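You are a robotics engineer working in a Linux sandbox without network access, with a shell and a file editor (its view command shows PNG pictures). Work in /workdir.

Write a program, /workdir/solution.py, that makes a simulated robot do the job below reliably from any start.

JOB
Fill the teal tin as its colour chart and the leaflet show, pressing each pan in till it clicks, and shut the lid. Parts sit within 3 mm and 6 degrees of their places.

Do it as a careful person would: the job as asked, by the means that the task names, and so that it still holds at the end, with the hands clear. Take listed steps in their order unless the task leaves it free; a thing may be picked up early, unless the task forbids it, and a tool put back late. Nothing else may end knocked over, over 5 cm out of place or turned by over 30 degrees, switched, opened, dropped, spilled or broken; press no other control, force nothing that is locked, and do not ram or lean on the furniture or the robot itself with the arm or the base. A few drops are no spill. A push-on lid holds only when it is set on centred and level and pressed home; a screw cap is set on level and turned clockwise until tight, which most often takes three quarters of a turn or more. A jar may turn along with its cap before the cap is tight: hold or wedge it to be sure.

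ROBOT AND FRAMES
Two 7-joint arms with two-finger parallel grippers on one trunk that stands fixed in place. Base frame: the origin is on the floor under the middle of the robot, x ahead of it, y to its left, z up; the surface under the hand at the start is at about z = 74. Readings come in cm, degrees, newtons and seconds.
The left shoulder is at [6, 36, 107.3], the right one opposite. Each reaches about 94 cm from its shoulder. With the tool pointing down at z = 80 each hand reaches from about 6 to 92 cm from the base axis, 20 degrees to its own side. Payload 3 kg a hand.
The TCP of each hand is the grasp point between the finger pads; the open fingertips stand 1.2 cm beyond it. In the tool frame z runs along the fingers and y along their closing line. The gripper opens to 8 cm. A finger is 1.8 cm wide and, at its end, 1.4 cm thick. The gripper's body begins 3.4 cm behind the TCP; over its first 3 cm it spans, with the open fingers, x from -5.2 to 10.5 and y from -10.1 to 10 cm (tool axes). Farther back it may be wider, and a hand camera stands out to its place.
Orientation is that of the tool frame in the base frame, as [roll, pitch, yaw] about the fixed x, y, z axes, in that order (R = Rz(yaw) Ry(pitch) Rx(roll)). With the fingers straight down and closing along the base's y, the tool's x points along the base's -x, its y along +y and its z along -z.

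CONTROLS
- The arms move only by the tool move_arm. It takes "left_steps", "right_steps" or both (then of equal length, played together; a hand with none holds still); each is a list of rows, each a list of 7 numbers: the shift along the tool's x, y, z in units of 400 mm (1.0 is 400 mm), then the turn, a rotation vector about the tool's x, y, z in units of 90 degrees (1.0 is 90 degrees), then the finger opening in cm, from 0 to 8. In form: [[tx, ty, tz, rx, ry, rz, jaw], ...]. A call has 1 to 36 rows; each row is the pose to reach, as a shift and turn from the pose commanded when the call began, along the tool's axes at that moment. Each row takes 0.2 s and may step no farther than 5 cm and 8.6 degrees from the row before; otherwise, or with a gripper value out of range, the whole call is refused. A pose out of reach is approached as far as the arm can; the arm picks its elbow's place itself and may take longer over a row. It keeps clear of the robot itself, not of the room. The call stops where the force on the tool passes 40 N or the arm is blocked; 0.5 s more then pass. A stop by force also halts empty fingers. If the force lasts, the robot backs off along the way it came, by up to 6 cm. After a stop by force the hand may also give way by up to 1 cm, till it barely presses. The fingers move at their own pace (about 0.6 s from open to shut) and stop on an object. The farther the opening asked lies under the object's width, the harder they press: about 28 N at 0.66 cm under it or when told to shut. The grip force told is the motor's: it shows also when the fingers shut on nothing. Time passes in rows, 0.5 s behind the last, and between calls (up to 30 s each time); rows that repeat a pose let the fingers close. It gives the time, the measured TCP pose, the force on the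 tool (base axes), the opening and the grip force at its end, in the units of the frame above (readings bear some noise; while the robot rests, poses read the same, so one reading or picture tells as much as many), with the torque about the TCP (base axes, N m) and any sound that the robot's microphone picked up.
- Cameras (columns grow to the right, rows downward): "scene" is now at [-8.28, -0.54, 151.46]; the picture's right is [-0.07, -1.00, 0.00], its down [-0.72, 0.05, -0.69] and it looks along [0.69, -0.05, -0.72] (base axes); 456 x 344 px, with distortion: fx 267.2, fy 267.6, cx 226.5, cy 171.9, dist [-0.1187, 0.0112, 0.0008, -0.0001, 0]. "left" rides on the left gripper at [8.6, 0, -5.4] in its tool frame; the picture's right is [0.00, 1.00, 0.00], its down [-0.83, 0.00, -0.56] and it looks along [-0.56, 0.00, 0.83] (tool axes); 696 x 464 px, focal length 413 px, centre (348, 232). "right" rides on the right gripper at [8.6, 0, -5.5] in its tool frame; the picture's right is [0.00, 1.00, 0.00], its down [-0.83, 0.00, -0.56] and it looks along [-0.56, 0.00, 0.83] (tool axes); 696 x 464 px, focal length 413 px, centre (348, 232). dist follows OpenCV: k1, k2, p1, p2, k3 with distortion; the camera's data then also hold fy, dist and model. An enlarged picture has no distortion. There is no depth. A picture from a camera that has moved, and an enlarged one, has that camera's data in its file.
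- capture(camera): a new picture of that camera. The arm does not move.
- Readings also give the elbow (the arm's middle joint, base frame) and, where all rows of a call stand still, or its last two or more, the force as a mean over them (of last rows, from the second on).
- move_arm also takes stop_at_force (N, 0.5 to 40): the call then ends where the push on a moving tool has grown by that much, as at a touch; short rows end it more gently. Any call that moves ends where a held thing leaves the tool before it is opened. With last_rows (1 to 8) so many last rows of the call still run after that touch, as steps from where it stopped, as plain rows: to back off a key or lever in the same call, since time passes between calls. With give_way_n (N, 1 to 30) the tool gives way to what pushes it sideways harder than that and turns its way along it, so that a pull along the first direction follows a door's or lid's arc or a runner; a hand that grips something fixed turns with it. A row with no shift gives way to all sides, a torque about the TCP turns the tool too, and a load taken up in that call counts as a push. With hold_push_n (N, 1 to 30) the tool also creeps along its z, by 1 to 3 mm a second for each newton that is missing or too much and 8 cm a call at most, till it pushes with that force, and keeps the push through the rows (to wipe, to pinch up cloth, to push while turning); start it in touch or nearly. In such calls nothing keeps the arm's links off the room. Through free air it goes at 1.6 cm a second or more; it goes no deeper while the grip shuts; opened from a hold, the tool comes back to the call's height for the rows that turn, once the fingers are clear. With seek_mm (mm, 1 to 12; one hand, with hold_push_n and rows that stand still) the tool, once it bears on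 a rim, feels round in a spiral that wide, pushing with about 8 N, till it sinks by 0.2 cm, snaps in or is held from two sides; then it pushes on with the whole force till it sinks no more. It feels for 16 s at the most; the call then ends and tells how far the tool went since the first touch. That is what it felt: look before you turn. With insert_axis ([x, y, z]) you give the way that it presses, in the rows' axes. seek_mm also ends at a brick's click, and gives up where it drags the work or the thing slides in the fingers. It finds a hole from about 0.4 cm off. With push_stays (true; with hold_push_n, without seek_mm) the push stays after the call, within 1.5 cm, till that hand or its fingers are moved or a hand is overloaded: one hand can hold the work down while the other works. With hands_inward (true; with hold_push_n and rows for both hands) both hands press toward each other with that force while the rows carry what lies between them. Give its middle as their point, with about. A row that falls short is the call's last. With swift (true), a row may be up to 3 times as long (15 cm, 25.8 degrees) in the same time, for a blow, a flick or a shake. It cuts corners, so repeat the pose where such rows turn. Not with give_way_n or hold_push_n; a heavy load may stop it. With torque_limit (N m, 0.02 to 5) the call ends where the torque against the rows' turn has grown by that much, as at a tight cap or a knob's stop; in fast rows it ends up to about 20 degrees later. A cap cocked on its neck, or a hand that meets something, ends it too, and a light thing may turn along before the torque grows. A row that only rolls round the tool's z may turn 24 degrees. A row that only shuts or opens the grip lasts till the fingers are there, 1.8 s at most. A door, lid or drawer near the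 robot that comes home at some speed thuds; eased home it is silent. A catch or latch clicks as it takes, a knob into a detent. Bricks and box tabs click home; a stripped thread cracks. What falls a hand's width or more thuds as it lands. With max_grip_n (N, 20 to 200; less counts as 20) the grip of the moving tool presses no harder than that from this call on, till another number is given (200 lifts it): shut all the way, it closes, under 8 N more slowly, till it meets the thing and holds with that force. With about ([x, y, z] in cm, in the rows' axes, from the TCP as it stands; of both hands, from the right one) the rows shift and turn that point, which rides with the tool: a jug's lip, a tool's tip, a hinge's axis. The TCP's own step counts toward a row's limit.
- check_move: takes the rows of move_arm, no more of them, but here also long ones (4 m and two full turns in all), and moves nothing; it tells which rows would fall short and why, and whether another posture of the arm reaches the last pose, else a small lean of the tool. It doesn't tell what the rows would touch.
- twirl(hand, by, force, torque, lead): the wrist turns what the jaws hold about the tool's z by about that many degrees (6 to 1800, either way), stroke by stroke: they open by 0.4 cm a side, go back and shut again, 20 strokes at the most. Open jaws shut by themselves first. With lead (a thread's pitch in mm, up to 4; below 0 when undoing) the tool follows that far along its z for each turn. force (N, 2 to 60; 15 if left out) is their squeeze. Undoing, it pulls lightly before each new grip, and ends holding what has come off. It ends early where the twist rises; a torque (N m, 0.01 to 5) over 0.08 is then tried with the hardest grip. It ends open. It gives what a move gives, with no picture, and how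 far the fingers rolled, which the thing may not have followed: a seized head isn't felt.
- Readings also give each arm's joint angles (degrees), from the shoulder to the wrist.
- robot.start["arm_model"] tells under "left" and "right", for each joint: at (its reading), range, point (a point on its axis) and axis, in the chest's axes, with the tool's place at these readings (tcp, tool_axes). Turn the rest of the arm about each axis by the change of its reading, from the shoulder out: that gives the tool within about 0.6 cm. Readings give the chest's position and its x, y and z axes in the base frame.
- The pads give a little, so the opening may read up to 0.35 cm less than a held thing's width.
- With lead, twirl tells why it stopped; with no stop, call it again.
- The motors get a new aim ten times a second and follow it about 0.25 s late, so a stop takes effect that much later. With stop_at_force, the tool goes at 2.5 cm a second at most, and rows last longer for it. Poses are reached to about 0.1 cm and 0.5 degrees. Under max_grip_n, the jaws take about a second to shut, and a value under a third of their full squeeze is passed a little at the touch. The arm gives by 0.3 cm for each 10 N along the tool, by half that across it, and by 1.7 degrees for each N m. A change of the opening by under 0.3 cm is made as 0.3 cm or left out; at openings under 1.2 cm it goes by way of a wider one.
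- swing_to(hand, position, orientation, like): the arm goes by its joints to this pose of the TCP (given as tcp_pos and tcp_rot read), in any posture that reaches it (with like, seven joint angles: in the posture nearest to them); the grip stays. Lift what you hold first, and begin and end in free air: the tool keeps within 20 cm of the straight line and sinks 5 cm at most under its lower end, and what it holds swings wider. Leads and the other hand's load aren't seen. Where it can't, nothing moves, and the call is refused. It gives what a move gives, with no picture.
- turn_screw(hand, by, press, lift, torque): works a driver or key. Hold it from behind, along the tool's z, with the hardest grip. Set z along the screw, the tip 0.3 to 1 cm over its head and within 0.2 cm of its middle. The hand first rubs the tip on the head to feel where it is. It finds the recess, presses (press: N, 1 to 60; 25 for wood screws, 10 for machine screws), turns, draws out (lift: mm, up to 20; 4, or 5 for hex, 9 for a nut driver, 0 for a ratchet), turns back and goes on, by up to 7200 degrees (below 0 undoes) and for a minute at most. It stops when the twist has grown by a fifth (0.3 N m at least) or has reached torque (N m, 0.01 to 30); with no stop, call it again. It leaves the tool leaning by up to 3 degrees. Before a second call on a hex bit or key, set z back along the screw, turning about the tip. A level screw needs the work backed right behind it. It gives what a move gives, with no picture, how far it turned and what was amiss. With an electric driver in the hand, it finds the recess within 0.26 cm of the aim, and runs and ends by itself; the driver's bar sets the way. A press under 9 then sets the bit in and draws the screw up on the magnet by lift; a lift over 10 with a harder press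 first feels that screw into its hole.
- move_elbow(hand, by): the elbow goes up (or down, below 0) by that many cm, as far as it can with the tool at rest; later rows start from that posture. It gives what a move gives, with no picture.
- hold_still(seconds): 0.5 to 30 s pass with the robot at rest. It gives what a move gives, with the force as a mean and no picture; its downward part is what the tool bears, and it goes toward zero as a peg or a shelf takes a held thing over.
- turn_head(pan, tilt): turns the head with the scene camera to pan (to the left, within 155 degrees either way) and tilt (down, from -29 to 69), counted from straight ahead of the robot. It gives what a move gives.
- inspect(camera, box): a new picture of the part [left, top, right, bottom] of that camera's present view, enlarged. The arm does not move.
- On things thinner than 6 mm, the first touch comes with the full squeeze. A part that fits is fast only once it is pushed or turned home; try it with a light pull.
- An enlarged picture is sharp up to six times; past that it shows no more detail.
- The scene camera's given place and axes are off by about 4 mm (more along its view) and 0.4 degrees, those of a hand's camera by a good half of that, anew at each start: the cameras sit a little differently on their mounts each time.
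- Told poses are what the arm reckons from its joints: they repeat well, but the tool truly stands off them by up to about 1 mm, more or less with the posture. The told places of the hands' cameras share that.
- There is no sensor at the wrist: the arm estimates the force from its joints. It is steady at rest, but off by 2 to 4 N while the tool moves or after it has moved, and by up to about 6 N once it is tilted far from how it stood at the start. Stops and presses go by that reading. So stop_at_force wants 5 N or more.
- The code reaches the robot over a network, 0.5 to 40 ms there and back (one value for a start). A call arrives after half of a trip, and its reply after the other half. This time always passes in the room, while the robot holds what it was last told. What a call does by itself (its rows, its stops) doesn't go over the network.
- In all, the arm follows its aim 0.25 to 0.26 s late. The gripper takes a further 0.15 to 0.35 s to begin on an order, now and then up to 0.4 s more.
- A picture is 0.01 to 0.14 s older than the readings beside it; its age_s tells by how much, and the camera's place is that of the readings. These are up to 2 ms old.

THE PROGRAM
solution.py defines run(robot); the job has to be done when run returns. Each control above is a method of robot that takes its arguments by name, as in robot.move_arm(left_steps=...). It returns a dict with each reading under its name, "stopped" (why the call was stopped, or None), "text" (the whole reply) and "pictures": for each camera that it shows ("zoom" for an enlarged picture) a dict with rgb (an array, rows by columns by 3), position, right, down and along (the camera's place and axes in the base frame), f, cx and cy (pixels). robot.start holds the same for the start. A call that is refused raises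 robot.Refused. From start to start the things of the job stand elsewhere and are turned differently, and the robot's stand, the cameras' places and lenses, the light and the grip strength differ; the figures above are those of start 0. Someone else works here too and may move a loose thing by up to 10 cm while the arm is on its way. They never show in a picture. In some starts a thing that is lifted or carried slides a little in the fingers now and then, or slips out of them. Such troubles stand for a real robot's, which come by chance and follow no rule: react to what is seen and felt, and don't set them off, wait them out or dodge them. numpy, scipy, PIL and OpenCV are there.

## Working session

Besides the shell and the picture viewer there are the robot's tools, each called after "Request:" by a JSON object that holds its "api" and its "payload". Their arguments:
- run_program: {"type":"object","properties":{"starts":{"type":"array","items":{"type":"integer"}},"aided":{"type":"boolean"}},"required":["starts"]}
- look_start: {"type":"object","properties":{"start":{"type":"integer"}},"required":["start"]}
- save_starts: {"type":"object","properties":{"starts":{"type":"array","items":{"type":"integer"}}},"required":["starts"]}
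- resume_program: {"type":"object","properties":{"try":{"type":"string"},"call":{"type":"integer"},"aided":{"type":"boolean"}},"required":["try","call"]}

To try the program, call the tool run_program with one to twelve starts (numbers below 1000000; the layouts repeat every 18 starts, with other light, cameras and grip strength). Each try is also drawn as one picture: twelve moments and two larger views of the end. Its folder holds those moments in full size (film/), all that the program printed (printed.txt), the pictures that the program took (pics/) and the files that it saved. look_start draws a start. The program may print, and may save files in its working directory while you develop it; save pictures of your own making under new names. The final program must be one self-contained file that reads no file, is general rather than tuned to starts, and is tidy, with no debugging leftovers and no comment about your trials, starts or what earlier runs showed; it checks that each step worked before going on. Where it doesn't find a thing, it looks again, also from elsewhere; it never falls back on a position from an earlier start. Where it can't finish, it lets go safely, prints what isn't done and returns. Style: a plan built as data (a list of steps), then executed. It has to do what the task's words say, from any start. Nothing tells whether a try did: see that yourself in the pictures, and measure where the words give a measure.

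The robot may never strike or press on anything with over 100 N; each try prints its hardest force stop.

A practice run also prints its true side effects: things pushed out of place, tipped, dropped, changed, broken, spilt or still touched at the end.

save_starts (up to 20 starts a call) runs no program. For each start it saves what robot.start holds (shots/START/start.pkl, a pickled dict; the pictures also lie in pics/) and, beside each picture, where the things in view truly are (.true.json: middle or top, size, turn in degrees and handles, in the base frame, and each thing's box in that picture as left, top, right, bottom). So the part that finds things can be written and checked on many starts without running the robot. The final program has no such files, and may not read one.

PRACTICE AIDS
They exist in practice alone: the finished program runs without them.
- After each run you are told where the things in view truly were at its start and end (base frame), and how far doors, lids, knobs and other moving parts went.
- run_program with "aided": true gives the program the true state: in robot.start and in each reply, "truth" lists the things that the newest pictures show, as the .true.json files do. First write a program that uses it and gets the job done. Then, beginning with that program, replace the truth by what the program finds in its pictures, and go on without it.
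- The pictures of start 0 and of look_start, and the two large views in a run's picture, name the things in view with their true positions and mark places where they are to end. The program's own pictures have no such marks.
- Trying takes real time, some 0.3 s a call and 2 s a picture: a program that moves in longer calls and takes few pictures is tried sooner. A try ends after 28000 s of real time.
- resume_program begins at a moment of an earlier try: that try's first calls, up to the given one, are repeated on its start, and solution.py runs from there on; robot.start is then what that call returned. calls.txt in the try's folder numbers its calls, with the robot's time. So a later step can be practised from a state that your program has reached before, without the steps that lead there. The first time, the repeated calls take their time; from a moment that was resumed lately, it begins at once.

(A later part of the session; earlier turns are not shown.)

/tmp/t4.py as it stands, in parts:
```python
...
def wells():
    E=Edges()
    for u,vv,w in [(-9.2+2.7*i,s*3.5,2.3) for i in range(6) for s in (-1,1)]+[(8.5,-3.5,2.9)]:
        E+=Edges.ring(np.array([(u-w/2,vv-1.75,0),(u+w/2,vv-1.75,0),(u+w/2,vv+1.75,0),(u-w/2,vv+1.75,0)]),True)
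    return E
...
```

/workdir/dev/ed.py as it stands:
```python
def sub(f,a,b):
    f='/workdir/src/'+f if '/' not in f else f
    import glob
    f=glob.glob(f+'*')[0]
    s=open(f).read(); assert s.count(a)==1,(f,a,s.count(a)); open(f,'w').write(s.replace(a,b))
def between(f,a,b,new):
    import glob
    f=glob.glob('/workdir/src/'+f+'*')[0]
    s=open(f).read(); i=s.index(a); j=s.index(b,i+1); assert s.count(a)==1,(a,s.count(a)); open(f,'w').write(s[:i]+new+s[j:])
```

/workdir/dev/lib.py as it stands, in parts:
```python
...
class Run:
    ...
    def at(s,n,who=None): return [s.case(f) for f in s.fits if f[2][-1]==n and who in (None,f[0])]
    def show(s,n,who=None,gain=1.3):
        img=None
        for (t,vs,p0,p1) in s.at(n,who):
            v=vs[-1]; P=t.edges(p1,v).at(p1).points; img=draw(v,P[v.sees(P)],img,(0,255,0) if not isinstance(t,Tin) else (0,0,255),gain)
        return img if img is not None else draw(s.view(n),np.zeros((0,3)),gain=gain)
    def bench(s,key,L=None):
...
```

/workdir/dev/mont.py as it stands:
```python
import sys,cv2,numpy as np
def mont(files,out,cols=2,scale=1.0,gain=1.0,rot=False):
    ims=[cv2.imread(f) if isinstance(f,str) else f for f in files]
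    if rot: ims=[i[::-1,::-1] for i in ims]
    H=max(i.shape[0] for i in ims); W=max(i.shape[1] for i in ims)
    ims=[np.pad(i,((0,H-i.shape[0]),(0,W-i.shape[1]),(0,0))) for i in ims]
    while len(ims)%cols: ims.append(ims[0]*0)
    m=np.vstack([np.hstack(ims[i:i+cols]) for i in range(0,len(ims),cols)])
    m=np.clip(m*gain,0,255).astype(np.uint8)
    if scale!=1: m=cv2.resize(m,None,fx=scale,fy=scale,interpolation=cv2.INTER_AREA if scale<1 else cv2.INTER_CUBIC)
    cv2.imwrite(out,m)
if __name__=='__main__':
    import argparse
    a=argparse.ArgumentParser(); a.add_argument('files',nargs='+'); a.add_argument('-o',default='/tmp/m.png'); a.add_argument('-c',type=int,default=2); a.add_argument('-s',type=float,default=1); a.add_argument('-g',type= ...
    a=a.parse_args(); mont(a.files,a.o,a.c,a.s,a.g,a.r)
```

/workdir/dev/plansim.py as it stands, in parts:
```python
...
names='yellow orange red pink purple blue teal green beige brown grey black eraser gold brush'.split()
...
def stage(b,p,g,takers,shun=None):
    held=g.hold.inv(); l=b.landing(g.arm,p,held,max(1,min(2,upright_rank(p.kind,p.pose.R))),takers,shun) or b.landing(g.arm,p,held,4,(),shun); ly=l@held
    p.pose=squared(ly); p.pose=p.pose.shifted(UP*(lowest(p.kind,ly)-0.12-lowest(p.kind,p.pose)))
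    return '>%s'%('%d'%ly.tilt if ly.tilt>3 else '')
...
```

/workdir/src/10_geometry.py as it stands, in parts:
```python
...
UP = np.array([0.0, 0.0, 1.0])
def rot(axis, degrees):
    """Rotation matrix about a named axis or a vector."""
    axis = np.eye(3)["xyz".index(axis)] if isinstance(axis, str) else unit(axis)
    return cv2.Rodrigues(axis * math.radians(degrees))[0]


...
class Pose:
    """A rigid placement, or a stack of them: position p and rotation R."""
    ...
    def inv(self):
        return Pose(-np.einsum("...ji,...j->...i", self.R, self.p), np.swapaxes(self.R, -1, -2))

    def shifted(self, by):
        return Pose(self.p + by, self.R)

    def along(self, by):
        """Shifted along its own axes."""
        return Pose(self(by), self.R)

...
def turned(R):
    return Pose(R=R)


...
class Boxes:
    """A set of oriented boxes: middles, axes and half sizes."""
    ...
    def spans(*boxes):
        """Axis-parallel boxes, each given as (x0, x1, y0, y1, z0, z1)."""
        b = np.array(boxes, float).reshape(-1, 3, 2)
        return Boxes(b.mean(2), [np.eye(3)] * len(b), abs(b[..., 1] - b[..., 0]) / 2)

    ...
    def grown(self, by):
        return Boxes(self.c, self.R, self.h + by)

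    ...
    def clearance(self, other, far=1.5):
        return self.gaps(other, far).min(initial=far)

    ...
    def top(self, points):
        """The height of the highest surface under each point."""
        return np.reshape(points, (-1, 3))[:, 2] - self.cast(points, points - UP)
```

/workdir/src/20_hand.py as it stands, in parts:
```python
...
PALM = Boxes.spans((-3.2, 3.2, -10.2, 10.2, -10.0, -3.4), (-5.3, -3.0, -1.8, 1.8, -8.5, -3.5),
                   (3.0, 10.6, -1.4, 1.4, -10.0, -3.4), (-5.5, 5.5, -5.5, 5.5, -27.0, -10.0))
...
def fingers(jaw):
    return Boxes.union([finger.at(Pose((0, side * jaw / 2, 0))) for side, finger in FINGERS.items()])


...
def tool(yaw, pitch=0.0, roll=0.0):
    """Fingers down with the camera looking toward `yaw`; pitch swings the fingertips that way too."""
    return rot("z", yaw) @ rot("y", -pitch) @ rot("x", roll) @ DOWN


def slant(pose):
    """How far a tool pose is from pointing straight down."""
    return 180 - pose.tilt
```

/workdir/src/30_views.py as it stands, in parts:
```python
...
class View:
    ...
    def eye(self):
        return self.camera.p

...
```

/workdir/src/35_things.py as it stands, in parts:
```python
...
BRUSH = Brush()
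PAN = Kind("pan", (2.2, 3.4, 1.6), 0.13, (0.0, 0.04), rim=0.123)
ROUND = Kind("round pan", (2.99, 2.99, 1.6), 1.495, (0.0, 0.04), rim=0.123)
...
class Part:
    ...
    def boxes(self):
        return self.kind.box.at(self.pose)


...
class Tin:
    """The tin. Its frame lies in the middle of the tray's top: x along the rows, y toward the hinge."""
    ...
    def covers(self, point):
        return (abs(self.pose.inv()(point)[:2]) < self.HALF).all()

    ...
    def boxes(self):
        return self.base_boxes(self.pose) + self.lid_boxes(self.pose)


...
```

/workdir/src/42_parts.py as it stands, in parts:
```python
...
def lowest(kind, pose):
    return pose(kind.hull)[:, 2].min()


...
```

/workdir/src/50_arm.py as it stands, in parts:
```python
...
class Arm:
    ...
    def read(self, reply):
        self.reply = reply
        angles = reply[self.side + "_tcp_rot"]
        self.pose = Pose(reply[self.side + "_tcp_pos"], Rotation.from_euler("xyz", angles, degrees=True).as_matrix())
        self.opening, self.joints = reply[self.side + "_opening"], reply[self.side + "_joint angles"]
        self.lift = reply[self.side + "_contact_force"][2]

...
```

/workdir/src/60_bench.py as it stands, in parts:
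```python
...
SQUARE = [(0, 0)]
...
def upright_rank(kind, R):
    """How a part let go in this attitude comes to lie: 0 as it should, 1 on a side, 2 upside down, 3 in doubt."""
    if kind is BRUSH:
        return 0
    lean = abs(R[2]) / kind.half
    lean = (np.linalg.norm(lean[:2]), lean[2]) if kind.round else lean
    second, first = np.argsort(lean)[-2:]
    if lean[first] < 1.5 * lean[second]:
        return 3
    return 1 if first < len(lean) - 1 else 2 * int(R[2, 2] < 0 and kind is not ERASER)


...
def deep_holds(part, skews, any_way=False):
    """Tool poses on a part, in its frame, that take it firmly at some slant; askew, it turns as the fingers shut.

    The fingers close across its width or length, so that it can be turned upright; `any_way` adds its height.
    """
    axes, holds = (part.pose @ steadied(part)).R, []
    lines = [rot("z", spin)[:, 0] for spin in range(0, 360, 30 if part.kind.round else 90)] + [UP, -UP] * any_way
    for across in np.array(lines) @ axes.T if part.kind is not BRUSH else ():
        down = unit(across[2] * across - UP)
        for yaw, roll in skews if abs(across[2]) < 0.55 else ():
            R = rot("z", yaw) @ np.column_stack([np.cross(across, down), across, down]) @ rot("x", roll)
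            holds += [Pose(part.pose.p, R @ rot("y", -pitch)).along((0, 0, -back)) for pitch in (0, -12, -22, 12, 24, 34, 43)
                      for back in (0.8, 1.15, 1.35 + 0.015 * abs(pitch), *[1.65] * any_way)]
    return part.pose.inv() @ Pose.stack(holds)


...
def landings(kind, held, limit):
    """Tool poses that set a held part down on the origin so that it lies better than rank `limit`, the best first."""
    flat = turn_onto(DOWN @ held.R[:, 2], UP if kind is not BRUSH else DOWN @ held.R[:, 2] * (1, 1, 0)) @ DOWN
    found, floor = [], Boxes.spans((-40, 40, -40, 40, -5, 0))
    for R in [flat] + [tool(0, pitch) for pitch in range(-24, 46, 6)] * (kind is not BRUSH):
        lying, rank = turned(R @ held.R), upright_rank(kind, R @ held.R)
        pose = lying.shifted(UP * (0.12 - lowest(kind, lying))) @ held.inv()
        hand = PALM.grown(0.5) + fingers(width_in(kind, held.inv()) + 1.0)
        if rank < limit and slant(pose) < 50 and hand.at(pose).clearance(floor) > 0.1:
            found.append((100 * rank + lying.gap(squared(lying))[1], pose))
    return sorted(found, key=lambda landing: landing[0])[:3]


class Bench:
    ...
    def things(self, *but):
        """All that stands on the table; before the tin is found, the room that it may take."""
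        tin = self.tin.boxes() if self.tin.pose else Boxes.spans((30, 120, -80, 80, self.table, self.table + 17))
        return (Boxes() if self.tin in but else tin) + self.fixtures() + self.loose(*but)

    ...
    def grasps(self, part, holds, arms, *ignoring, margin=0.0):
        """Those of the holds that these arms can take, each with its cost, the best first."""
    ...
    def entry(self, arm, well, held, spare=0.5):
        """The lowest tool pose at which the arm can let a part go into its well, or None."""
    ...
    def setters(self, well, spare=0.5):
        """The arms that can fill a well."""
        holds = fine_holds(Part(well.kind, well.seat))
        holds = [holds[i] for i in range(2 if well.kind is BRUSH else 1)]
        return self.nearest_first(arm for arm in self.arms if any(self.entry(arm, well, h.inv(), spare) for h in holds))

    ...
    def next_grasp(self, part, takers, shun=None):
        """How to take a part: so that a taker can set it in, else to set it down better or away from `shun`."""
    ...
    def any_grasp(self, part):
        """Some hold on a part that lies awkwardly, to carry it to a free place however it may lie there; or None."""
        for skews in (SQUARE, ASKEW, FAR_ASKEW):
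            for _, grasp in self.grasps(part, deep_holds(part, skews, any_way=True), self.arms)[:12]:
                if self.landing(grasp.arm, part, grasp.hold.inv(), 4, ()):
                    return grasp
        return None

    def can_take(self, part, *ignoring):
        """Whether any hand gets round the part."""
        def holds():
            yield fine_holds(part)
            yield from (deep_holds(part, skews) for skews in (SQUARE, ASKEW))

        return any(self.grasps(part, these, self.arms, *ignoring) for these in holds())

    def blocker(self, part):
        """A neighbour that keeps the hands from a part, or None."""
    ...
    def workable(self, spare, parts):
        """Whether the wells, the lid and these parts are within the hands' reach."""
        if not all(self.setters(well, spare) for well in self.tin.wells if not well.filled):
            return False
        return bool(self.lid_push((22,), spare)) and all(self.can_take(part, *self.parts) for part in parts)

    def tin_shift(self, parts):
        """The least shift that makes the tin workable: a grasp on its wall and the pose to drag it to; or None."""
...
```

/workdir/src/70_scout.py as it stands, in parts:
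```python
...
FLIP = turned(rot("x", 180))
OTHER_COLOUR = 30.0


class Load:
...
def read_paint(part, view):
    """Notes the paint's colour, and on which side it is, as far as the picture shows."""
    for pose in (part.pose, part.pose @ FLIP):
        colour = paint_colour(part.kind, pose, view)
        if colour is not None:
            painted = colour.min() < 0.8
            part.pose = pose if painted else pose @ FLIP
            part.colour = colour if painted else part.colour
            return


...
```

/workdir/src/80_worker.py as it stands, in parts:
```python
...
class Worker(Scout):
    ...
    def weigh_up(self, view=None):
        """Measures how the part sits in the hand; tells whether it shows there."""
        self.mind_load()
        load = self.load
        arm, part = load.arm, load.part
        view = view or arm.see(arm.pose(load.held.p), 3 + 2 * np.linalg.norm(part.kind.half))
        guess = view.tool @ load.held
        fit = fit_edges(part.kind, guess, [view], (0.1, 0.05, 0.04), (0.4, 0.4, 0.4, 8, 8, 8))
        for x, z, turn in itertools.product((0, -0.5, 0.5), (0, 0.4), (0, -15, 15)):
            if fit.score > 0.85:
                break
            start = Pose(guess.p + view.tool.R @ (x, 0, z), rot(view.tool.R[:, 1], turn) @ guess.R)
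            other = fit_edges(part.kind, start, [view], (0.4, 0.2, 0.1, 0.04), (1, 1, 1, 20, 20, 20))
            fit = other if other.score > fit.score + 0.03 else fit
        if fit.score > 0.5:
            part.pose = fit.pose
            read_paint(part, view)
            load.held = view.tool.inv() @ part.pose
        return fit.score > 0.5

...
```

```bash
cd /workdir && cat > /tmp/d1.py <<'EOF'
exec(open('/workdir/dev/lib.py').read())
r=Run('021_start64'); b=r.bench('end')
part=min(b.parts,key=lambda p:np.linalg.norm(p.pose.p[:2]-(55.5,-3.3)))
holds=deep_holds(part,SQUARE); gs=b.grasps(part,holds,b.arms)
for i,(c,g) in enumerate(gs):
    L=landings(part.kind,g.hold.inv(),2)
    if L: print(i,round(c,1),g.hold.p,round(float(slant(part.pose@g.hold))),g.jaw.round(1),[(round(float(x),1),round(float(slant(p)))) for x,p in L])
mont([r.show(n) for n in (195,205,207,211)],'/tmp/m5.png',2,0.8)
EOF
python /tmp/d1.py; cat dev/plansim.py
```

```text
exec(open('/workdir/dev/lib.py').read())
B=pickle.load(open('/workdir/dev/benches.pkl','rb'))
names='yellow orange red pink purple blue teal green beige brown grey black eraser gold brush'.split()
class R_: pass
def bench(L):
    r=R_(); r.start=pickle.load(open(f'/workdir/shots/{L}/start.pkl','rb')); arms=[Arm(r,s) for s in ('left','right')]
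    for a in arms: a.pose=a.rest
    o=B[L]; b=Bench(arms,74.0); b.boards=[Pose(*x) for x in o['boards']]; e=Pose(*o['edge']); b.edge=e.along(e.inv()(np.mean([x.p for x in b.boards],0))*(0,1,0)); b.walls=BEYOND_TABLE.at(b.edge); b.leaflet=Pose(*o['leaflet']); b.tin.pose=Pose(*o['tin'])
    for n,k,p in o['parts']:
        q=Part({x.name:x for x in (*KINDS,BRUSH)}[k],Pose(*p)); q.name=n; b.parts.append(q)
    return b
def stage(b,p,g,takers,shun=None):
    held=g.hold.inv(); l=b.landing(g.arm,p,held,max(1,min(2,upright_rank(p.kind,p.pose.R))),takers,shun) or b.landing(g.arm,p,held,4,(),shun); ly=l@held
    p.pose=squared(ly); p.pose=p.pose.shifted(UP*(lowest(p.kind,ly)-0.12-lowest(p.kind,p.pose)))
    return '>%s'%('%d'%ly.tilt if ly.tilt>3 else '')
if __name__=='__main__':
  for L in eval(sys.argv[1]):
    b=bench(L); t0=time.time(); line=[]
    free=[p for p in b.parts if b.can_take(p,b.tin,*b.parts)]; line.append(str([p.name for p in b.parts if p not in free]))
    if not b.workable(0.5,free):
        m=b.tin_shift(free)
        if m: line.append('SHIFT %s %s %.0f'%(m[0].arm.side,(m[1].p-b.tin.pose.p).round(1),wrap(m[1].yaw-b.tin.pose.yaw))); b.tin.pose=m[1]
        else: line.append('NOSHIFT!')
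    line.append('(%.1fs)'%(time.time()-t0))
    for n,w in zip(names,b.tin.wells):
        p=[p for p in b.parts if n in p.name][0]; s=''; takers=b.setters(w)
        for _ in range(4):
            g=b.next_grasp(p,takers) if takers else None
            if not g:
                o=b.blocker(p); g=o and b.next_grasp(o,b.arms,shun=p)
                if g: s+='[%s%s]'%(o.name,stage(b,o,g,b.arms,p)); continue
                g=b.any_grasp(p)
                if g: s+='ANY'+stage(b,p,g,takers); continue
                s+='!!NONE'; break
            sl=slant(p.pose@g.hold); s+=g.arm.side[0].upper()+('%d'%sl if sl>4 else '')
            ax=abs(g.hold.R[:,1]).max(); s+='~' if ax<0.99 and not p.kind.round else ''
            if b.entry(g.arm,w,g.hold.inv()): break
            s+=stage(b,p,g,takers)
        b.parts.remove(p); w.filled=True; line.append(s)
    lp=b.lid_push(); line.append('lid %s %d'%(lp[0].side,slant(lp[1][0])) if lp else 'NOLID!')
    print(L,' '.join(line),'%.1fs'%(time.time()-t0),flush=True)
```

View /tmp/m5.png

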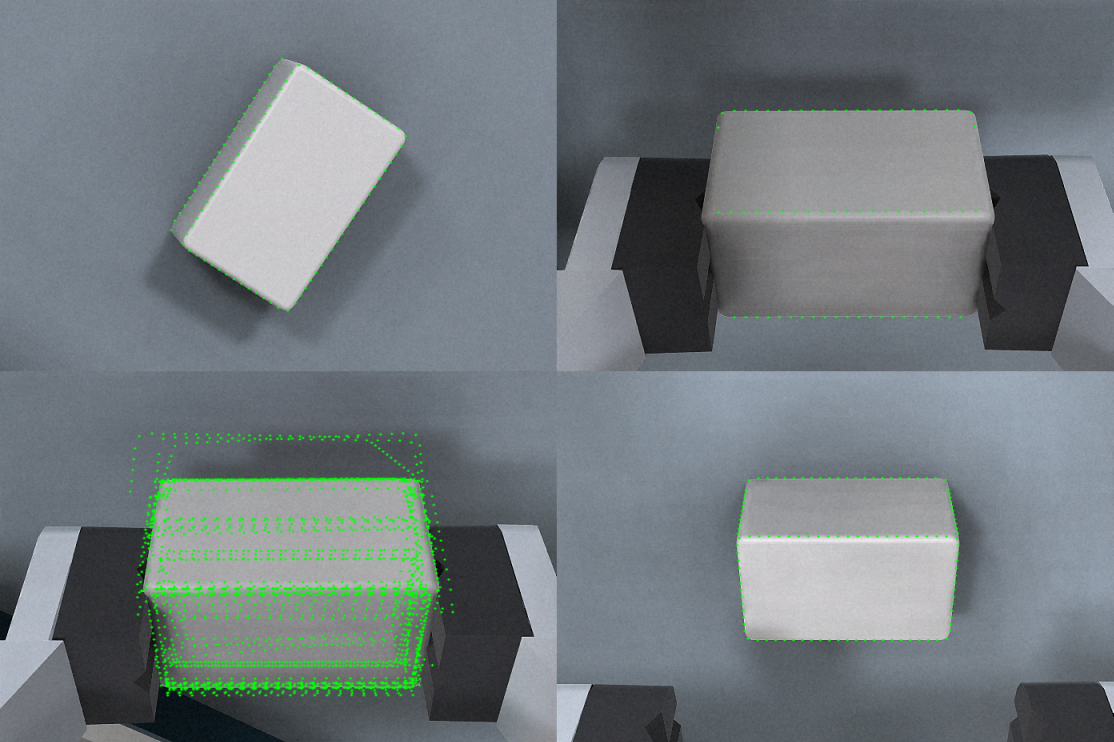

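```bash
cd /workdir && python - <<'EOF'
import re,glob,numpy as np
v=[]
for f in glob.glob('/workdir/runs/01[3-9]*/log.txt')+glob.glob('/workdir/runs/02*/log.txt'):
    for m in re.finditer(r'pan\(\[[^]]*\] y\S+ t\S+\)\[([^]]*)\]',open(f).read()):
        c=np.array(m[1].split(),float); v.append((c.min(),c.max()))
v=np.unique(np.array(v),axis=0)
print(np.histogram(v[:,0],np.arange(0.4,0.86,0.02)))
print(v[(v[:,0]>0.58)].round(2).tolist())
EOF
cat > /tmp/d2.py <<'EOF'
exec(open('/workdir/dev/lib.py').read())
floor=Boxes.spans((-40,40,-40,40,-5,0))
for kind in (PAN,ROUND):
  print(kind.name)
  for back in (0.8,1.15,1.35,1.6,1.9):
    # grasp pitch range on a flat part
    ok=[]
    for pitch in range(-40,60):
        pose=Pose((0,0,0.8),tool(0,pitch)).along((0,0,-back)); 
        if min(PALM.at(pose).clearance(floor)-0.5,fingers(4.4).at(pose).clearance(floor))>0.12: ok.append(pitch)
    out=[]
    for gp in (min(ok),max(ok)) if ok else ():
        P=Pose((0,0,0.8),rot('z',0)); held=Pose((0,0,0.8),tool(0,gp)).along((0,0,-back)).inv()@P; good=[]
        for pitch in range(-50,70):
            R=tool(0,pitch); lying=turned(R@held.R); pose=lying.shifted(UP*(0.12-lowest(kind,lying)))@held.inv()
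            if (PALM.grown(0.5)+fingers(4.4)).at(pose).clearance(floor)>0.1: good.append(pitch)
        out.append((gp,min(good),max(good),max(abs(min(good)-gp),abs(max(good)-gp))))
    print(back,out)
EOF
python /tmp/d2.py
```

```text
(array([ 4,  6, 13, 11,  7,  9, 22, 18,  9,  4,  3,  0,  0,  0,  3,  5,  3,
        2,  3,  3,  0,  0]), array([0.4 , 0.42, 0.44, 0.46, 0.48, 0.5 , 0.52, 0.54, 0.56, 0.58, 0.6 ,
       0.62, 0.64, 0.66, 0.68, 0.7 , 0.72, 0.74, 0.76, 0.78, 0.8 , 0.82,
       0.84]))
[[0.59, 0.6], [0.59, 0.65], [0.59, 0.67], [0.59, 0.94], [0.61, 0.61], [0.61, 0.68], [0.61, 0.93], [0.69, 0.7], [0.7, 0.7], [0.7, 0.71], [0.71, 0.71], [0.71, 0.72], [0.72, 0.72], [0.72, 0.73], [0.72, 0.74], [0.73, 0.73], [0.73, 0.74], [0.74, 0.74], [0.75, 0.76], [0.76, 0.77], [0.77, 0.77], [0.77, 0.78], [0.78, 0.78], [0.79, 0.79], [0.79, 0.8], [0.8, 0.8]]
pan
0.8 [(-19, -43, 25, 44), (19, -44, 22, 63)]
1.15 [(-40, -42, 26, 66), (24, -46, 24, 70)]
1.35 [(-40, -43, 27, 67), (25, -47, 24, 72)]
1.6 [(-40, -45, 28, 68), (26, -48, 25, 74)]
1.9 [(-40, -47, 29, 69), (27, -49, 27, 76)]
round pan
0.8 [(-19, -44, 26, 45), (19, -47, 22, 66)]
1.15 [(-40, -42, 28, 68), (24, -49, 24, 73)]
1.35 [(-40, -44, 29, 69), (25, -50, 24, 75)]
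1.6 [(-40, -45, 30, 70), (26, -50, 25, 76)]
1.9 [(-40, -47, 31, 71), (27, -50, 27, 77)]
```

```bash
cd /workdir && cat > /tmp/e6.py <<'EOF'
exec(open('/workdir/dev/ed.py').read())
sub('70',"painted = colour.min() < 0.8","painted = colour.min() < DARKEST_WHITE")
sub('70',"OTHER_COLOUR = 30.0\n","OTHER_COLOUR = 30.0\nDARKEST_WHITE = 0.66\n")
sub('80','''            part.pose = fit.pose
            read_paint(part, view)
''','''            part.pose = fit.pose
            if part.colour is None:
                read_paint(part, view)
''')
sub('60',"for pitch in (0, -12, -22, 12, 24, 34, 43)","for pitch in (0, 12, 23, -12, -24, -34, -43)")
sub('60',"for pitch in range(-24, 46, 6)]","for pitch in range(-47, 26, 6)]")
sub('60',"if lean[first] < 1.5 * lean[second]:","if lean[first] < 1.25 * lean[second]:")
EOF
python /tmp/e6.py; cat > dev/flipsim.py <<'EOF'
exec(open('/workdir/dev/plansim.py').read().split("if __name__")[0])
rng=np.random.default_rng(int(sys.argv[1])); import collections; tally=collections.Counter()
for trial in range(int(sys.argv[2])):
    L=rng.integers(18); b=bench(L); t0=time.time()
    free=[p for p in b.parts if b.can_take(p,b.tin,*b.parts)]
    if not b.workable(0.5,free): b.tin.pose=b.tin_shift(free)[1]
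    k=rng.choice([*range(12),12,12,13,13,13,14,14]); 
    for n,w in list(zip(names,b.tin.wells))[:k]: b.parts.remove([p for p in b.parts if n in p.name][0]); w.filled=True
    w=b.tin.wells[k]; p=[p for p in b.parts if names[k] in p.name][0]; src=p.pose.p
    way=rng.choice(['down','down','side','end','up']) if p.kind is not BRUSH else 'up'
    R={'down':rot('x',180),'side':rot('y',90),'end':rot('x',90),'up':np.eye(3)}[way] if p.kind is not BRUSH else rot('y',90)
    while 1:
        s=rng.uniform(); xy=src*(1-s)+b.tin.pose.p*s+rng.normal(0,5,3); pose=Pose((*xy[:2],80),rot('z',rng.uniform(0,360))@R)
        ground=b.ground()+Tin.DECK.at(b.tin.pose); tops=ground.top(pose(p.kind.hull))
        if np.ptp(tops)>0.1 or b.edge.inv()(pose.p)[0]<2: continue
        p.pose=pose.shifted(UP*(tops[0]+0.03-lowest(p.kind,pose)))
        if p.boxes().clearance(b.things(p))>0: break
    where='tin' if b.tin.covers(p.pose.p) else 'out'; s=''; takers=b.setters(w); P0=b.tin.pose.inv()(p.pose.p); ok=False
    for _ in range(6):
        g=b.next_grasp(p,w)
        if not g:
            o=b.blocker(p); g=o and b.next_grasp(o,None,shun=p)
            if g: s+='[%s%s]'%(o.name,stage(b,o,g,None,p)); continue
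            g=b.any_grasp(p)
            if g: s+='ANY'+stage(b,p,g,w); continue
            if where=='out':
                m=None if b.workable(0.5,[p]) else b.tin_shift([p])
                if m: s+='SHIFT'; b.tin.pose=m[1]; continue
            s+='!!NONE'; break
        s+=' '+g.arm.side[0].upper()+'%d'%slant(p.pose@g.hold)
        if b.entry(g.arm,w,g.hold.inv()): ok=True; break
        s+=stage(b,p,g,w)
    tally[p.kind.name,str(way),where,ok]+=1
    if not ok or len(sys.argv)>3: print(L,k,p.kind.name,way,where,P0.round(1),s,'%.1fs'%(time.time()-t0),flush=True)
for k in sorted(tally): print(k,tally[k])
EOF
grep -n "takers" src/*.py
```

```text
src/60_bench.py:221:    def landing(self, arm, part, held, limit, takers, shun=None):
src/60_bench.py:224:        A part that ends upright must be fit to be taken from there by one of the takers.
src/60_bench.py:234:                    if badness >= 100 or not takers or self.grasps(part, fine_holds(part), takers, margin=0.3):
src/60_bench.py:238:    def next_grasp(self, part, takers, shun=None):
src/60_bench.py:241:        fine = self.grasps(part, fine_holds(part), takers) if rank == 0 and not shun else []
src/60_bench.py:250:                if self.landing(grasp.arm, part, grasp.hold.inv(), max(rank, 1), takers, shun):
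src/80_worker.py:74:    def put_down(self, takers, shun=None):
src/80_worker.py:79:        choices = [(max(rank, 1), takers), (max(rank, 1), self.arms), (3, ()), (4, ())]
src/80_worker.py:100:    def fetch(self, well, takers):
src/80_worker.py:103:        if well.catches(self.tin.pose.inv() @ part.pose) and not bench.grasps(part, fine_holds(part), takers):
src/80_worker.py:104:            self.hover_over(takers[0], well, HOVER)
src/80_worker.py:105:            return self.settle(takers[0], well, part)
src/80_worker.py:106:        grasp = bench.next_grasp(part, takers)
src/80_worker.py:214:            takers = self.bench.setters(well)
src/80_worker.py:215:            if not takers:
src/80_worker.py:218:                self.fetch(well, takers)
src/80_worker.py:222:                self.put_down(takers, self.part_for(well))
```

```bash
cd /workdir && ls && wc -l src/*.py && cat src/60_bench.py
```

```text
build.sh
dev
pics
runs
shots
solution.py
src
src_bak1
src_bak2
start0
    16 src/00_head.py
   181 src/10_geometry.py
    42 src/20_hand.py
   217 src/30_views.py
   222 src/35_things.py
   110 src/40_finding.py
   152 src/42_parts.py
    56 src/44_brush_chart.py
   232 src/50_arm.py
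   333 src/60_bench.py
   255 src/70_scout.py
   340 src/80_worker.py
    45 src/90_plan.py
  2201 total
# ---------------------------------------------------------------- what is known, and what can be done with it

HOVER = 3.5
CARRY = 2.5
Grasp = namedtuple("Grasp", "arm hold jaw")
SQUARE = [(0, 0)]
ASKEW = list(itertools.product((0, -18, 18), (0, -10, 10)))[1:]
FAR_ASKEW = list(itertools.product((0, -18, 18, -33, 33), (0, -12, 12, -24, 24)))[1:]


@contextmanager
def supposing(thing, pose):
    """For planning: as if the thing were at that pose."""
    before, thing.pose = thing.pose, pose
    try:
        yield
    finally:
        thing.pose = before


def upright_rank(kind, R):
    """How a part let go in this attitude comes to lie: 0 as it should, 1 on a side, 2 upside down, 3 in doubt."""
    if kind is BRUSH:
        return 0
    lean = abs(R[2]) / kind.half
    lean = (np.linalg.norm(lean[:2]), lean[2]) if kind.round else lean
    second, first = np.argsort(lean)[-2:]
    if lean[first] < 1.25 * lean[second]:
        return 3
    return 1 if first < len(lean) - 1 else 2 * int(R[2, 2] < 0 and kind is not ERASER)


def steadied(part):
    """The turn about a round part's axis that makes its y level."""
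    return turned(rot("z", heading(UP @ part.pose.R) if part.kind.round and part.pose.tilt > 3 else 0))


def fine_holds(part):
    """Tool poses on a part, in its frame, with which it can go straight into the tin."""
    kind = part.kind
    if kind is BRUSH:
        holds = [turned(rot("z", roll)) @ kind.grip.along((slide, 0, 0)) @ turned(rot("z", flip))
                 for roll in (0, -7, 7, -14, 14, -20, 20) for slide in (0, -1.2, 1.2) for flip in (0, 180)]
    else:
        holds = [turned(rot("z", spin)) @ kind.grip.shifted(higher * UP)
                 for higher in (0, 0.25, 0.45, 0.6) for spin in range(0, 360, 15 if kind.round else 180)]
    return steadied(part) @ Pose.stack(holds)


def deep_holds(part, skews, any_way=False):
    """Tool poses on a part, in its frame, that take it firmly at some slant; askew, it turns as the fingers shut.

    The fingers close across its width or length, so that it can be turned upright; `any_way` adds its height.
    """
    axes, holds = (part.pose @ steadied(part)).R, []
    lines = [rot("z", spin)[:, 0] for spin in range(0, 360, 30 if part.kind.round else 90)] + [UP, -UP] * any_way
    for across in np.array(lines) @ axes.T if part.kind is not BRUSH else ():
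        down = unit(across[2] * across - UP)
        for yaw, roll in skews if abs(across[2]) < 0.55 else ():
            R = rot("z", yaw) @ np.column_stack([np.cross(across, down), across, down]) @ rot("x", roll)
            holds += [Pose(part.pose.p, R @ rot("y", -pitch)).along((0, 0, -back)) for pitch in (0, 12, 23, -12, -24, -34, -43)
                      for back in (0.8, 1.15, 1.35 + 0.015 * abs(pitch), *[1.65] * any_way)]
    return part.pose.inv() @ Pose.stack(holds)


def width_in(kind, hold):
    """How wide a part is between the fingers."""
    return np.ptp(hold.R[..., 1] @ kind.hull.T, axis=-1)


def clamped(kind, held, opening):
    """How a part comes to sit once the fingers have shut on it: centred, and flat unless the opening speaks against."""
    line = held.R[1]
    if kind.round and abs(line[2]) < 0.7:
        flat = held.R @ (line * (1, 1, 0))
    else:
        flat = held.R[:, abs(line).argmax()] * np.sign(line[abs(line).argmax()])
    ways = [Pose(held.p * (1, 0, 1), R) for R in (turn_onto(flat, np.array([0.0, 1.0, 0.0])) @ held.R, held.R)]
    return ways[int(opening > width_in(kind, ways[0].inv()))]


def aligned(kind, held, attitude, pose):
    """The tool pose nearest to an attitude that puts the part `held` (in the tool's frame) at a pose."""
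    fix = turn_onto(attitude @ held.R[:, 2], pose.R[:, 2])
    if not kind.round:
        fix = rot("z", wrap(pose.yaw - heading(fix @ attitude @ held.R[:, 0]), 180)) @ fix
    return Pose(pose.p - fix @ attitude @ held.p, fix @ attitude)


def landings(kind, held, limit):
    """Tool poses that set a held part down on the origin so that it lies better than rank `limit`, the best first."""
    flat = turn_onto(DOWN @ held.R[:, 2], UP if kind is not BRUSH else DOWN @ held.R[:, 2] * (1, 1, 0)) @ DOWN
    found, floor = [], Boxes.spans((-40, 40, -40, 40, -5, 0))
    for R in [flat] + [tool(0, pitch) for pitch in range(-47, 26, 6)] * (kind is not BRUSH):
        lying, rank = turned(R @ held.R), upright_rank(kind, R @ held.R)
        pose = lying.shifted(UP * (0.12 - lowest(kind, lying))) @ held.inv()
        hand = PALM.grown(0.5) + fingers(width_in(kind, held.inv()) + 1.0)
        if rank < limit and slant(pose) < 50 and hand.at(pose).clearance(floor) > 0.1:
            found.append((100 * rank + lying.gap(squared(lying))[1], pose))
    return sorted(found, key=lambda landing: landing[0])[:3]


class Bench:
    """The table and the things on it, as last seen."""

    def __init__(self, arms, table):
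        self.arms, self.table = arms, table
        self.boards, self.parts = [], []
        self.edge = self.leaflet = None
        self.rests = self.walls = Boxes()
        self.tin = Tin()

    # --- room

    def board_boxes(self):
        board = Boxes.spans((-BOARD_HALF[0], BOARD_HALF[0], -BOARD_HALF[1], BOARD_HALF[1], -BOARD_HEIGHT, 0))
        return Boxes.union([board.at(Pose((*b.p[:2], self.table + BOARD_HEIGHT), b.R)) for b in self.boards])

    def ground(self):
        return Boxes.spans((10, 200, -150, 150, self.table - 4, self.table)) + self.board_boxes()

    def fixtures(self):
        """The leaflet and the brush's rests."""
        if not self.leaflet:
            return self.rests
        half, height = LEAFLET_SIZE[0] / 2, LEAFLET_SIZE[1]
        sheet = Boxes.spans((0, 6, -half, half, 0, height)).at(turned(LEAFLET_LEAN))
        return self.rests + (sheet + Boxes.spans((0, 25, -half, half, 0, 2))).grown(1.5).at(self.leaflet)

    def loose(self, *but):
        return Boxes.union([part.boxes() for part in self.parts if part not in but])

    def things(self, *but):
        """All that stands on the table; before the tin is found, the room that it may take."""
        tin = self.tin.boxes() if self.tin.pose else Boxes.spans((30, 120, -80, 80, self.table, self.table + 17))
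        return (Boxes() if self.tin in but else tin) + self.fixtures() + self.loose(*but)

    def obstacles(self, *but):
        return self.ground() + self.walls + self.things(*but)

    # --- looking

    def viewpoint(self, targets, distance, turn=0.0, facing=None, arms=None):
        """The arm and pose from which the targets are best seen, looking `turn` degrees off the arm's own way."""
        point, obstacles, options = targets.mean(0), self.obstacles(), []
        screens = self.tin.lid_boxes(self.tin.pose) if self.tin.pose else Boxes()
        for arm, off, tilt in itertools.product(arms or self.arms, range(-180, 180, 20), (5, 20, 32, 44)):
            R = tool(heading(point - arm.shoulder) + off, tilt - LENS_SLANT)
            eye = point - distance * R @ LENS.R[:, 2]
            pose = Pose(eye - R @ LENS.p, R)
            if arm.reaches(pose, 1.0):
                cost = abs(wrap(off - turn)) + abs(tilt - 22) + 300 * screens.hide(eye, targets).mean()
                cost += 1.5 * np.linalg.norm(point - arm.shoulder) + 10 * arm.parked
                cost += 0 if facing is None else 4 * max(0, angle_between(facing, eye - point) - 45)
                options.append((cost, arm, pose))
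        for _, arm, pose in sorted(options, key=lambda option: option[0]):
            if arm.room(Pose.stack([pose, pose.along((0, 0, 2))]), WIDE, obstacles, -1).min() > 0.9:
                return arm, pose
        raise Trouble("no hand can look there")

    # --- taking and setting down

    def grasps(self, part, holds, arms, *ignoring, margin=0.0):
        """Those of the holds that these arms can take, each with its cost, the best first."""
        obstacles, found = self.obstacles(part, *ignoring), []
        holds = holds[slant(part.pose @ holds) < 50]
        for arm, play in itertools.product(arms, (1.3, 0.7)):
            keep, gap = np.arange(len(holds.p)), np.ones(len(holds.p))
            poses, jaws = part.pose @ holds, width_in(part.kind, holds) + play
            for back, up in ((0, 0), (1.7, 0), (HOVER, 0), (0, CARRY)):
                way = poses[keep].along((0, 0, -back)).shifted(up * UP)
                gap[keep] = np.minimum(gap[keep], arm.room(way, jaws[keep], obstacles, 0.5 + 2 * margin))
                keep = keep[(gap[keep] > 0.12 + margin) & (jaws[keep] < WIDE)]
            keep = keep[arm.headroom(poses[keep].along((0, 0, -8)), obstacles) > 0.6]
            cost = 0.1 * slant(poses) + 0.03 * np.maximum(0, abs(arm.posture(poses)[1]) - 90) - 4 * np.minimum(gap, 0.7)
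            cost += 7 * np.linalg.norm(holds.p, axis=1) - play + 0.05 * np.linalg.norm(part.pose.p - arm.pose.p)
            found += [(cost[i], Grasp(arm, holds[i], jaws[i])) for i in keep]
        return sorted(found, key=lambda option: option[0])

    def entry(self, arm, well, held, spare=0.5):
        """The lowest tool pose at which the arm can let a part go into its well, or None."""
        tin, kind, options = self.tin, well.kind, []
        for yaw in range(-180, 180, {PAN: 180, ROUND: 15}.get(kind, 90)):
            attitude = tool(tin.pose.yaw + 90 + yaw)
            pose = aligned(kind, held, attitude, tin.pose @ well.seat)
            if np.trace(pose.R.T @ attitude) > (2.6 if kind is BRUSH else 2.9) and arm.reaches(pose, spare):
                options.append((abs(yaw) + 0.5 * abs(arm.posture(pose)[1]), pose))
        jaw, lifts = width_in(kind, held.inv()) + 0.3, np.arange(*well.let_go, 0.02)
        for _, pose in sorted(options, key=lambda option: option[0]):
            poses = Pose.stack([pose.shifted(lift * UP) for lift in (*lifts, 3.0)])
            around = tin.lid_boxes(tin.pose) + self.fixtures() + self.ground()
            clear = np.nonzero(fingers(jaw).clearances(poses, tin.base_boxes(tin.pose), 0.2)[:-1] > 0.11)[0]
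            if len(clear) and arm.room(poses[[clear[0], -1]], jaw + 0.3, around, spare).min() > 0.1:
                return poses[clear[0]]
        return None

    def nearest_first(self, arms):
        return sorted(arms, key=lambda arm: np.linalg.norm(arm.pose.p - self.tin.pose.p))

    def setters(self, well, spare=0.5):
        """The arms that can fill a well."""
        holds = fine_holds(Part(well.kind, well.seat))
        holds = [holds[i] for i in range(2 if well.kind is BRUSH else 1)]
        return self.nearest_first(arm for arm in self.arms if any(self.entry(arm, well, h.inv(), spare) for h in holds))

    def spots(self, part, shun):
        """Free, flat places on the table and the boards, away from the part `shun`; those on the way to the tin first."""
        reach = np.linalg.norm(part.kind.half) + 0.6
        grid = self.edge(np.array([(x, y, 0) for x in np.arange(6.0, 36, 2) for y in np.arange(-44.0, 45, 2)]))
        grid[:, 2] = self.table + 3
        ground = self.ground()
        levels = np.array([ground.top(grid + reach * rot("z", a)[:, 0]) for a in range(0, 360, 45)])
        grid[:, 2] = levels[0]
        free = self.things(part).distance(grid + 0.8 * UP)
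        way = np.linalg.norm(grid - part.pose.p, axis=1) + 0.7 * np.linalg.norm(grid - self.tin.pose.p, axis=1)
        fit = (np.ptp(levels, axis=0) < 0.1) & (free > reach + 2.0)
        if shun not in (None, part):
            fit &= np.linalg.norm(grid - shun.pose.p, axis=1) > 14
        return grid[fit][np.argsort((way - 3 * np.minimum(free, 7))[fit])]

    def landing(self, arm, part, held, limit, takers, shun=None):
        """A tool pose at which the arm sets a part down, lying better than rank `limit`, or None.

        A part that ends upright must be fit to be taken from there by one of the takers.
        """
        kind, obstacles, spots = part.kind, self.obstacles(part), self.spots(part, shun)
        jaw, yaws = width_in(kind, held.inv()) + 1.0, (0, -30, 30, -60, 60, -90, 90, -125, 125)
        for (badness, local), spot in itertools.product(landings(kind, held, limit), spots[:300:2]):
            poses = Pose.stack([level(*spot, heading(spot - arm.shoulder) + yaw) for yaw in yaws]) @ local
            room = np.minimum(*(arm.room(poses.shifted(z * UP), jaw, obstacles) for z in (0, HOVER)))
            for pose in (poses[i] for i in np.nonzero(room > 0.08)[0]):
                lying = squared(pose @ held)
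                with supposing(part, lying.shifted(UP * (spot[2] - lowest(kind, lying)))):
                    if badness >= 100 or not takers or self.grasps(part, fine_holds(part), takers, margin=0.3):
                        return pose
        return None

    def next_grasp(self, part, takers, shun=None):
        """How to take a part: so that a taker can set it in, else to set it down better or away from `shun`."""
        rank = min(upright_rank(part.kind, part.pose.R), 2)
        fine = self.grasps(part, fine_holds(part), takers) if rank == 0 and not shun else []
        if fine:
            return fine[0][1]
        for skews in (SQUARE, ASKEW):
            holds = fine_holds(part) if part.kind is BRUSH else deep_holds(part, skews)
            options = []
            for cost, grasp in self.grasps(part, holds, self.arms)[:120]:
                options += [(cost + 0.3 * bad, grasp) for bad, _ in landings(part.kind, grasp.hold.inv(), max(rank, 1))[:1]]
            for _, grasp in sorted(options, key=lambda option: option[0])[:6]:
                if self.landing(grasp.arm, part, grasp.hold.inv(), max(rank, 1), takers, shun):
                    return grasp
        return None

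    def any_grasp(self, part):
        """Some hold on a part that lies awkwardly, to carry it to a free place however it may lie there; or None."""
        for skews in (SQUARE, ASKEW, FAR_ASKEW):
            for _, grasp in self.grasps(part, deep_holds(part, skews, any_way=True), self.arms)[:12]:
                if self.landing(grasp.arm, part, grasp.hold.inv(), 4, ()):
                    return grasp
        return None

    def can_take(self, part, *ignoring):
        """Whether any hand gets round the part."""
        def holds():
            yield fine_holds(part)
            yield from (deep_holds(part, skews) for skews in (SQUARE, ASKEW))

        return any(self.grasps(part, these, self.arms, *ignoring) for these in holds())

    def blocker(self, part):
        """A neighbour that keeps the hands from a part, or None."""
        if self.can_take(part):
            return None
        near = sorted((p for p in self.parts if p is not part and p.pose.gap(part.pose)[0] < 12),
                      key=lambda p: p.pose.gap(part.pose)[0])
        for others in itertools.chain(*(itertools.combinations(near[:5], count) for count in (1, 2))):
            if self.can_take(part, *others):
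                for other in others:
                    if self.can_take(other):
                        return other
        return None

    # --- the lid and the tin

    def lid_push(self, leans=(0, 8, 15, 22, 28), spare=0.5):
        """An arm and the poses along which its shut fingers push the lid nearly home from behind, or None."""
        tin, obstacles = self.tin, self.ground() + self.fixtures() + self.loose()
        angles, back = np.linspace(tin.angle, Tin.AJAR, 31), tin.pose.R[:, 1]
        lids = Pose.stack([tin.lid(tin.pose, angle) for angle in angles])
        over = np.clip((95 - angles) / 25, 0, 1)[:, None]
        for most, x, arm, flip in itertools.product(leans, (0, 4, -4, 8, -8), self.nearest_first(self.arms), (90, -90)):
            points = lids((x, -Tin.HALF[1], Tin.LID_DEPTH) + over * (0, 1.6, 0)) + 0.95 * back + (1.4 * over - 0.2) * UP
            axis = np.cross(points[0] - arm.shoulder, UP)
            path = [Pose(point, rot(axis, most * np.clip((angle - 40) / 70, 0, 1)) @ tool(tin.pose.yaw + flip))
                    for point, angle in zip(points, angles)]
            behind = path[0].shifted(1.8 * back - 0.3 * UP)
            path = [behind.shifted(4 * UP), behind, *path]
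            poses = Pose.stack(path)
            if arm.reaches(poses, spare).all() and arm.room(poses, 0.0, obstacles, spare).min() > 0.5:
                if all(arm.headroom(poses[[i + 1]], tin.lid_boxes(tin.pose, angles[i]))[0] > 0.4 for i in range(0, 31, 3)):
                    return arm, path
        return None

    def workable(self, spare, parts):
        """Whether the wells, the lid and these parts are within the hands' reach."""
        if not all(self.setters(well, spare) for well in self.tin.wells if not well.filled):
            return False
        return bool(self.lid_push((22,), spare)) and all(self.can_take(part, *self.parts) for part in parts)

    def tin_shift(self, parts):
        """The least shift that makes the tin workable: a grasp on its wall and the pose to drag it to; or None."""
        tin, start, (x, y) = self.tin, self.tin.pose, Tin.HALF - Tin.WALL / 2
        places = [(-x, 0, 90), (x, 0, 90), (0, -y, 0), (-6, -y, 0), (6, -y, 0)]
        holds = [Pose((u, v, TIP + 0.1), tool(yaw + flip)) for u, v, yaw in places for flip in (0, 180)]
        others = self.loose() + self.fixtures() + self.board_boxes()
        grasps = [Grasp(arm, hold, 1.3) for hold, arm in itertools.product(holds, self.arms)
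                  if arm.room(start @ Pose.stack([hold, hold.shifted(HOVER * UP)]), 1.4,
                              others + tin.lid_boxes(start)).min() > 0.2]
        body = tin.boxes().at(start.inv())
        least = min(0.5, tin.boxes().clearance(others) - 0.05)
        shifts = itertools.product(np.arange(-6, 22, 1.5), np.arange(-6, 7, 2.0), range(-28, 29, 7))
        for back, aside, turn in sorted(shifts, key=lambda s: math.hypot(s[0], s[1], 0.25 * s[2])):
            goal = Pose(start.p + self.edge.R @ (-back, aside, 0), rot("z", turn) @ start.R)
            way = Pose.stack([start.toward(goal, share) for share in np.linspace(0, 1, 7)])
            if self.edge.inv()(goal(rectangle(0, 0, x, y)))[:, 0].min() < 3 or body.clearances(way, others).min() < least:
                continue
            with supposing(tin, goal):
                for grasp in grasps if self.workable(1.2, parts) else ():
                    if grasp.arm.room(way @ grasp.hold, 1.4, others).min() > 0.2:
                        return grasp, goal
        return None
```

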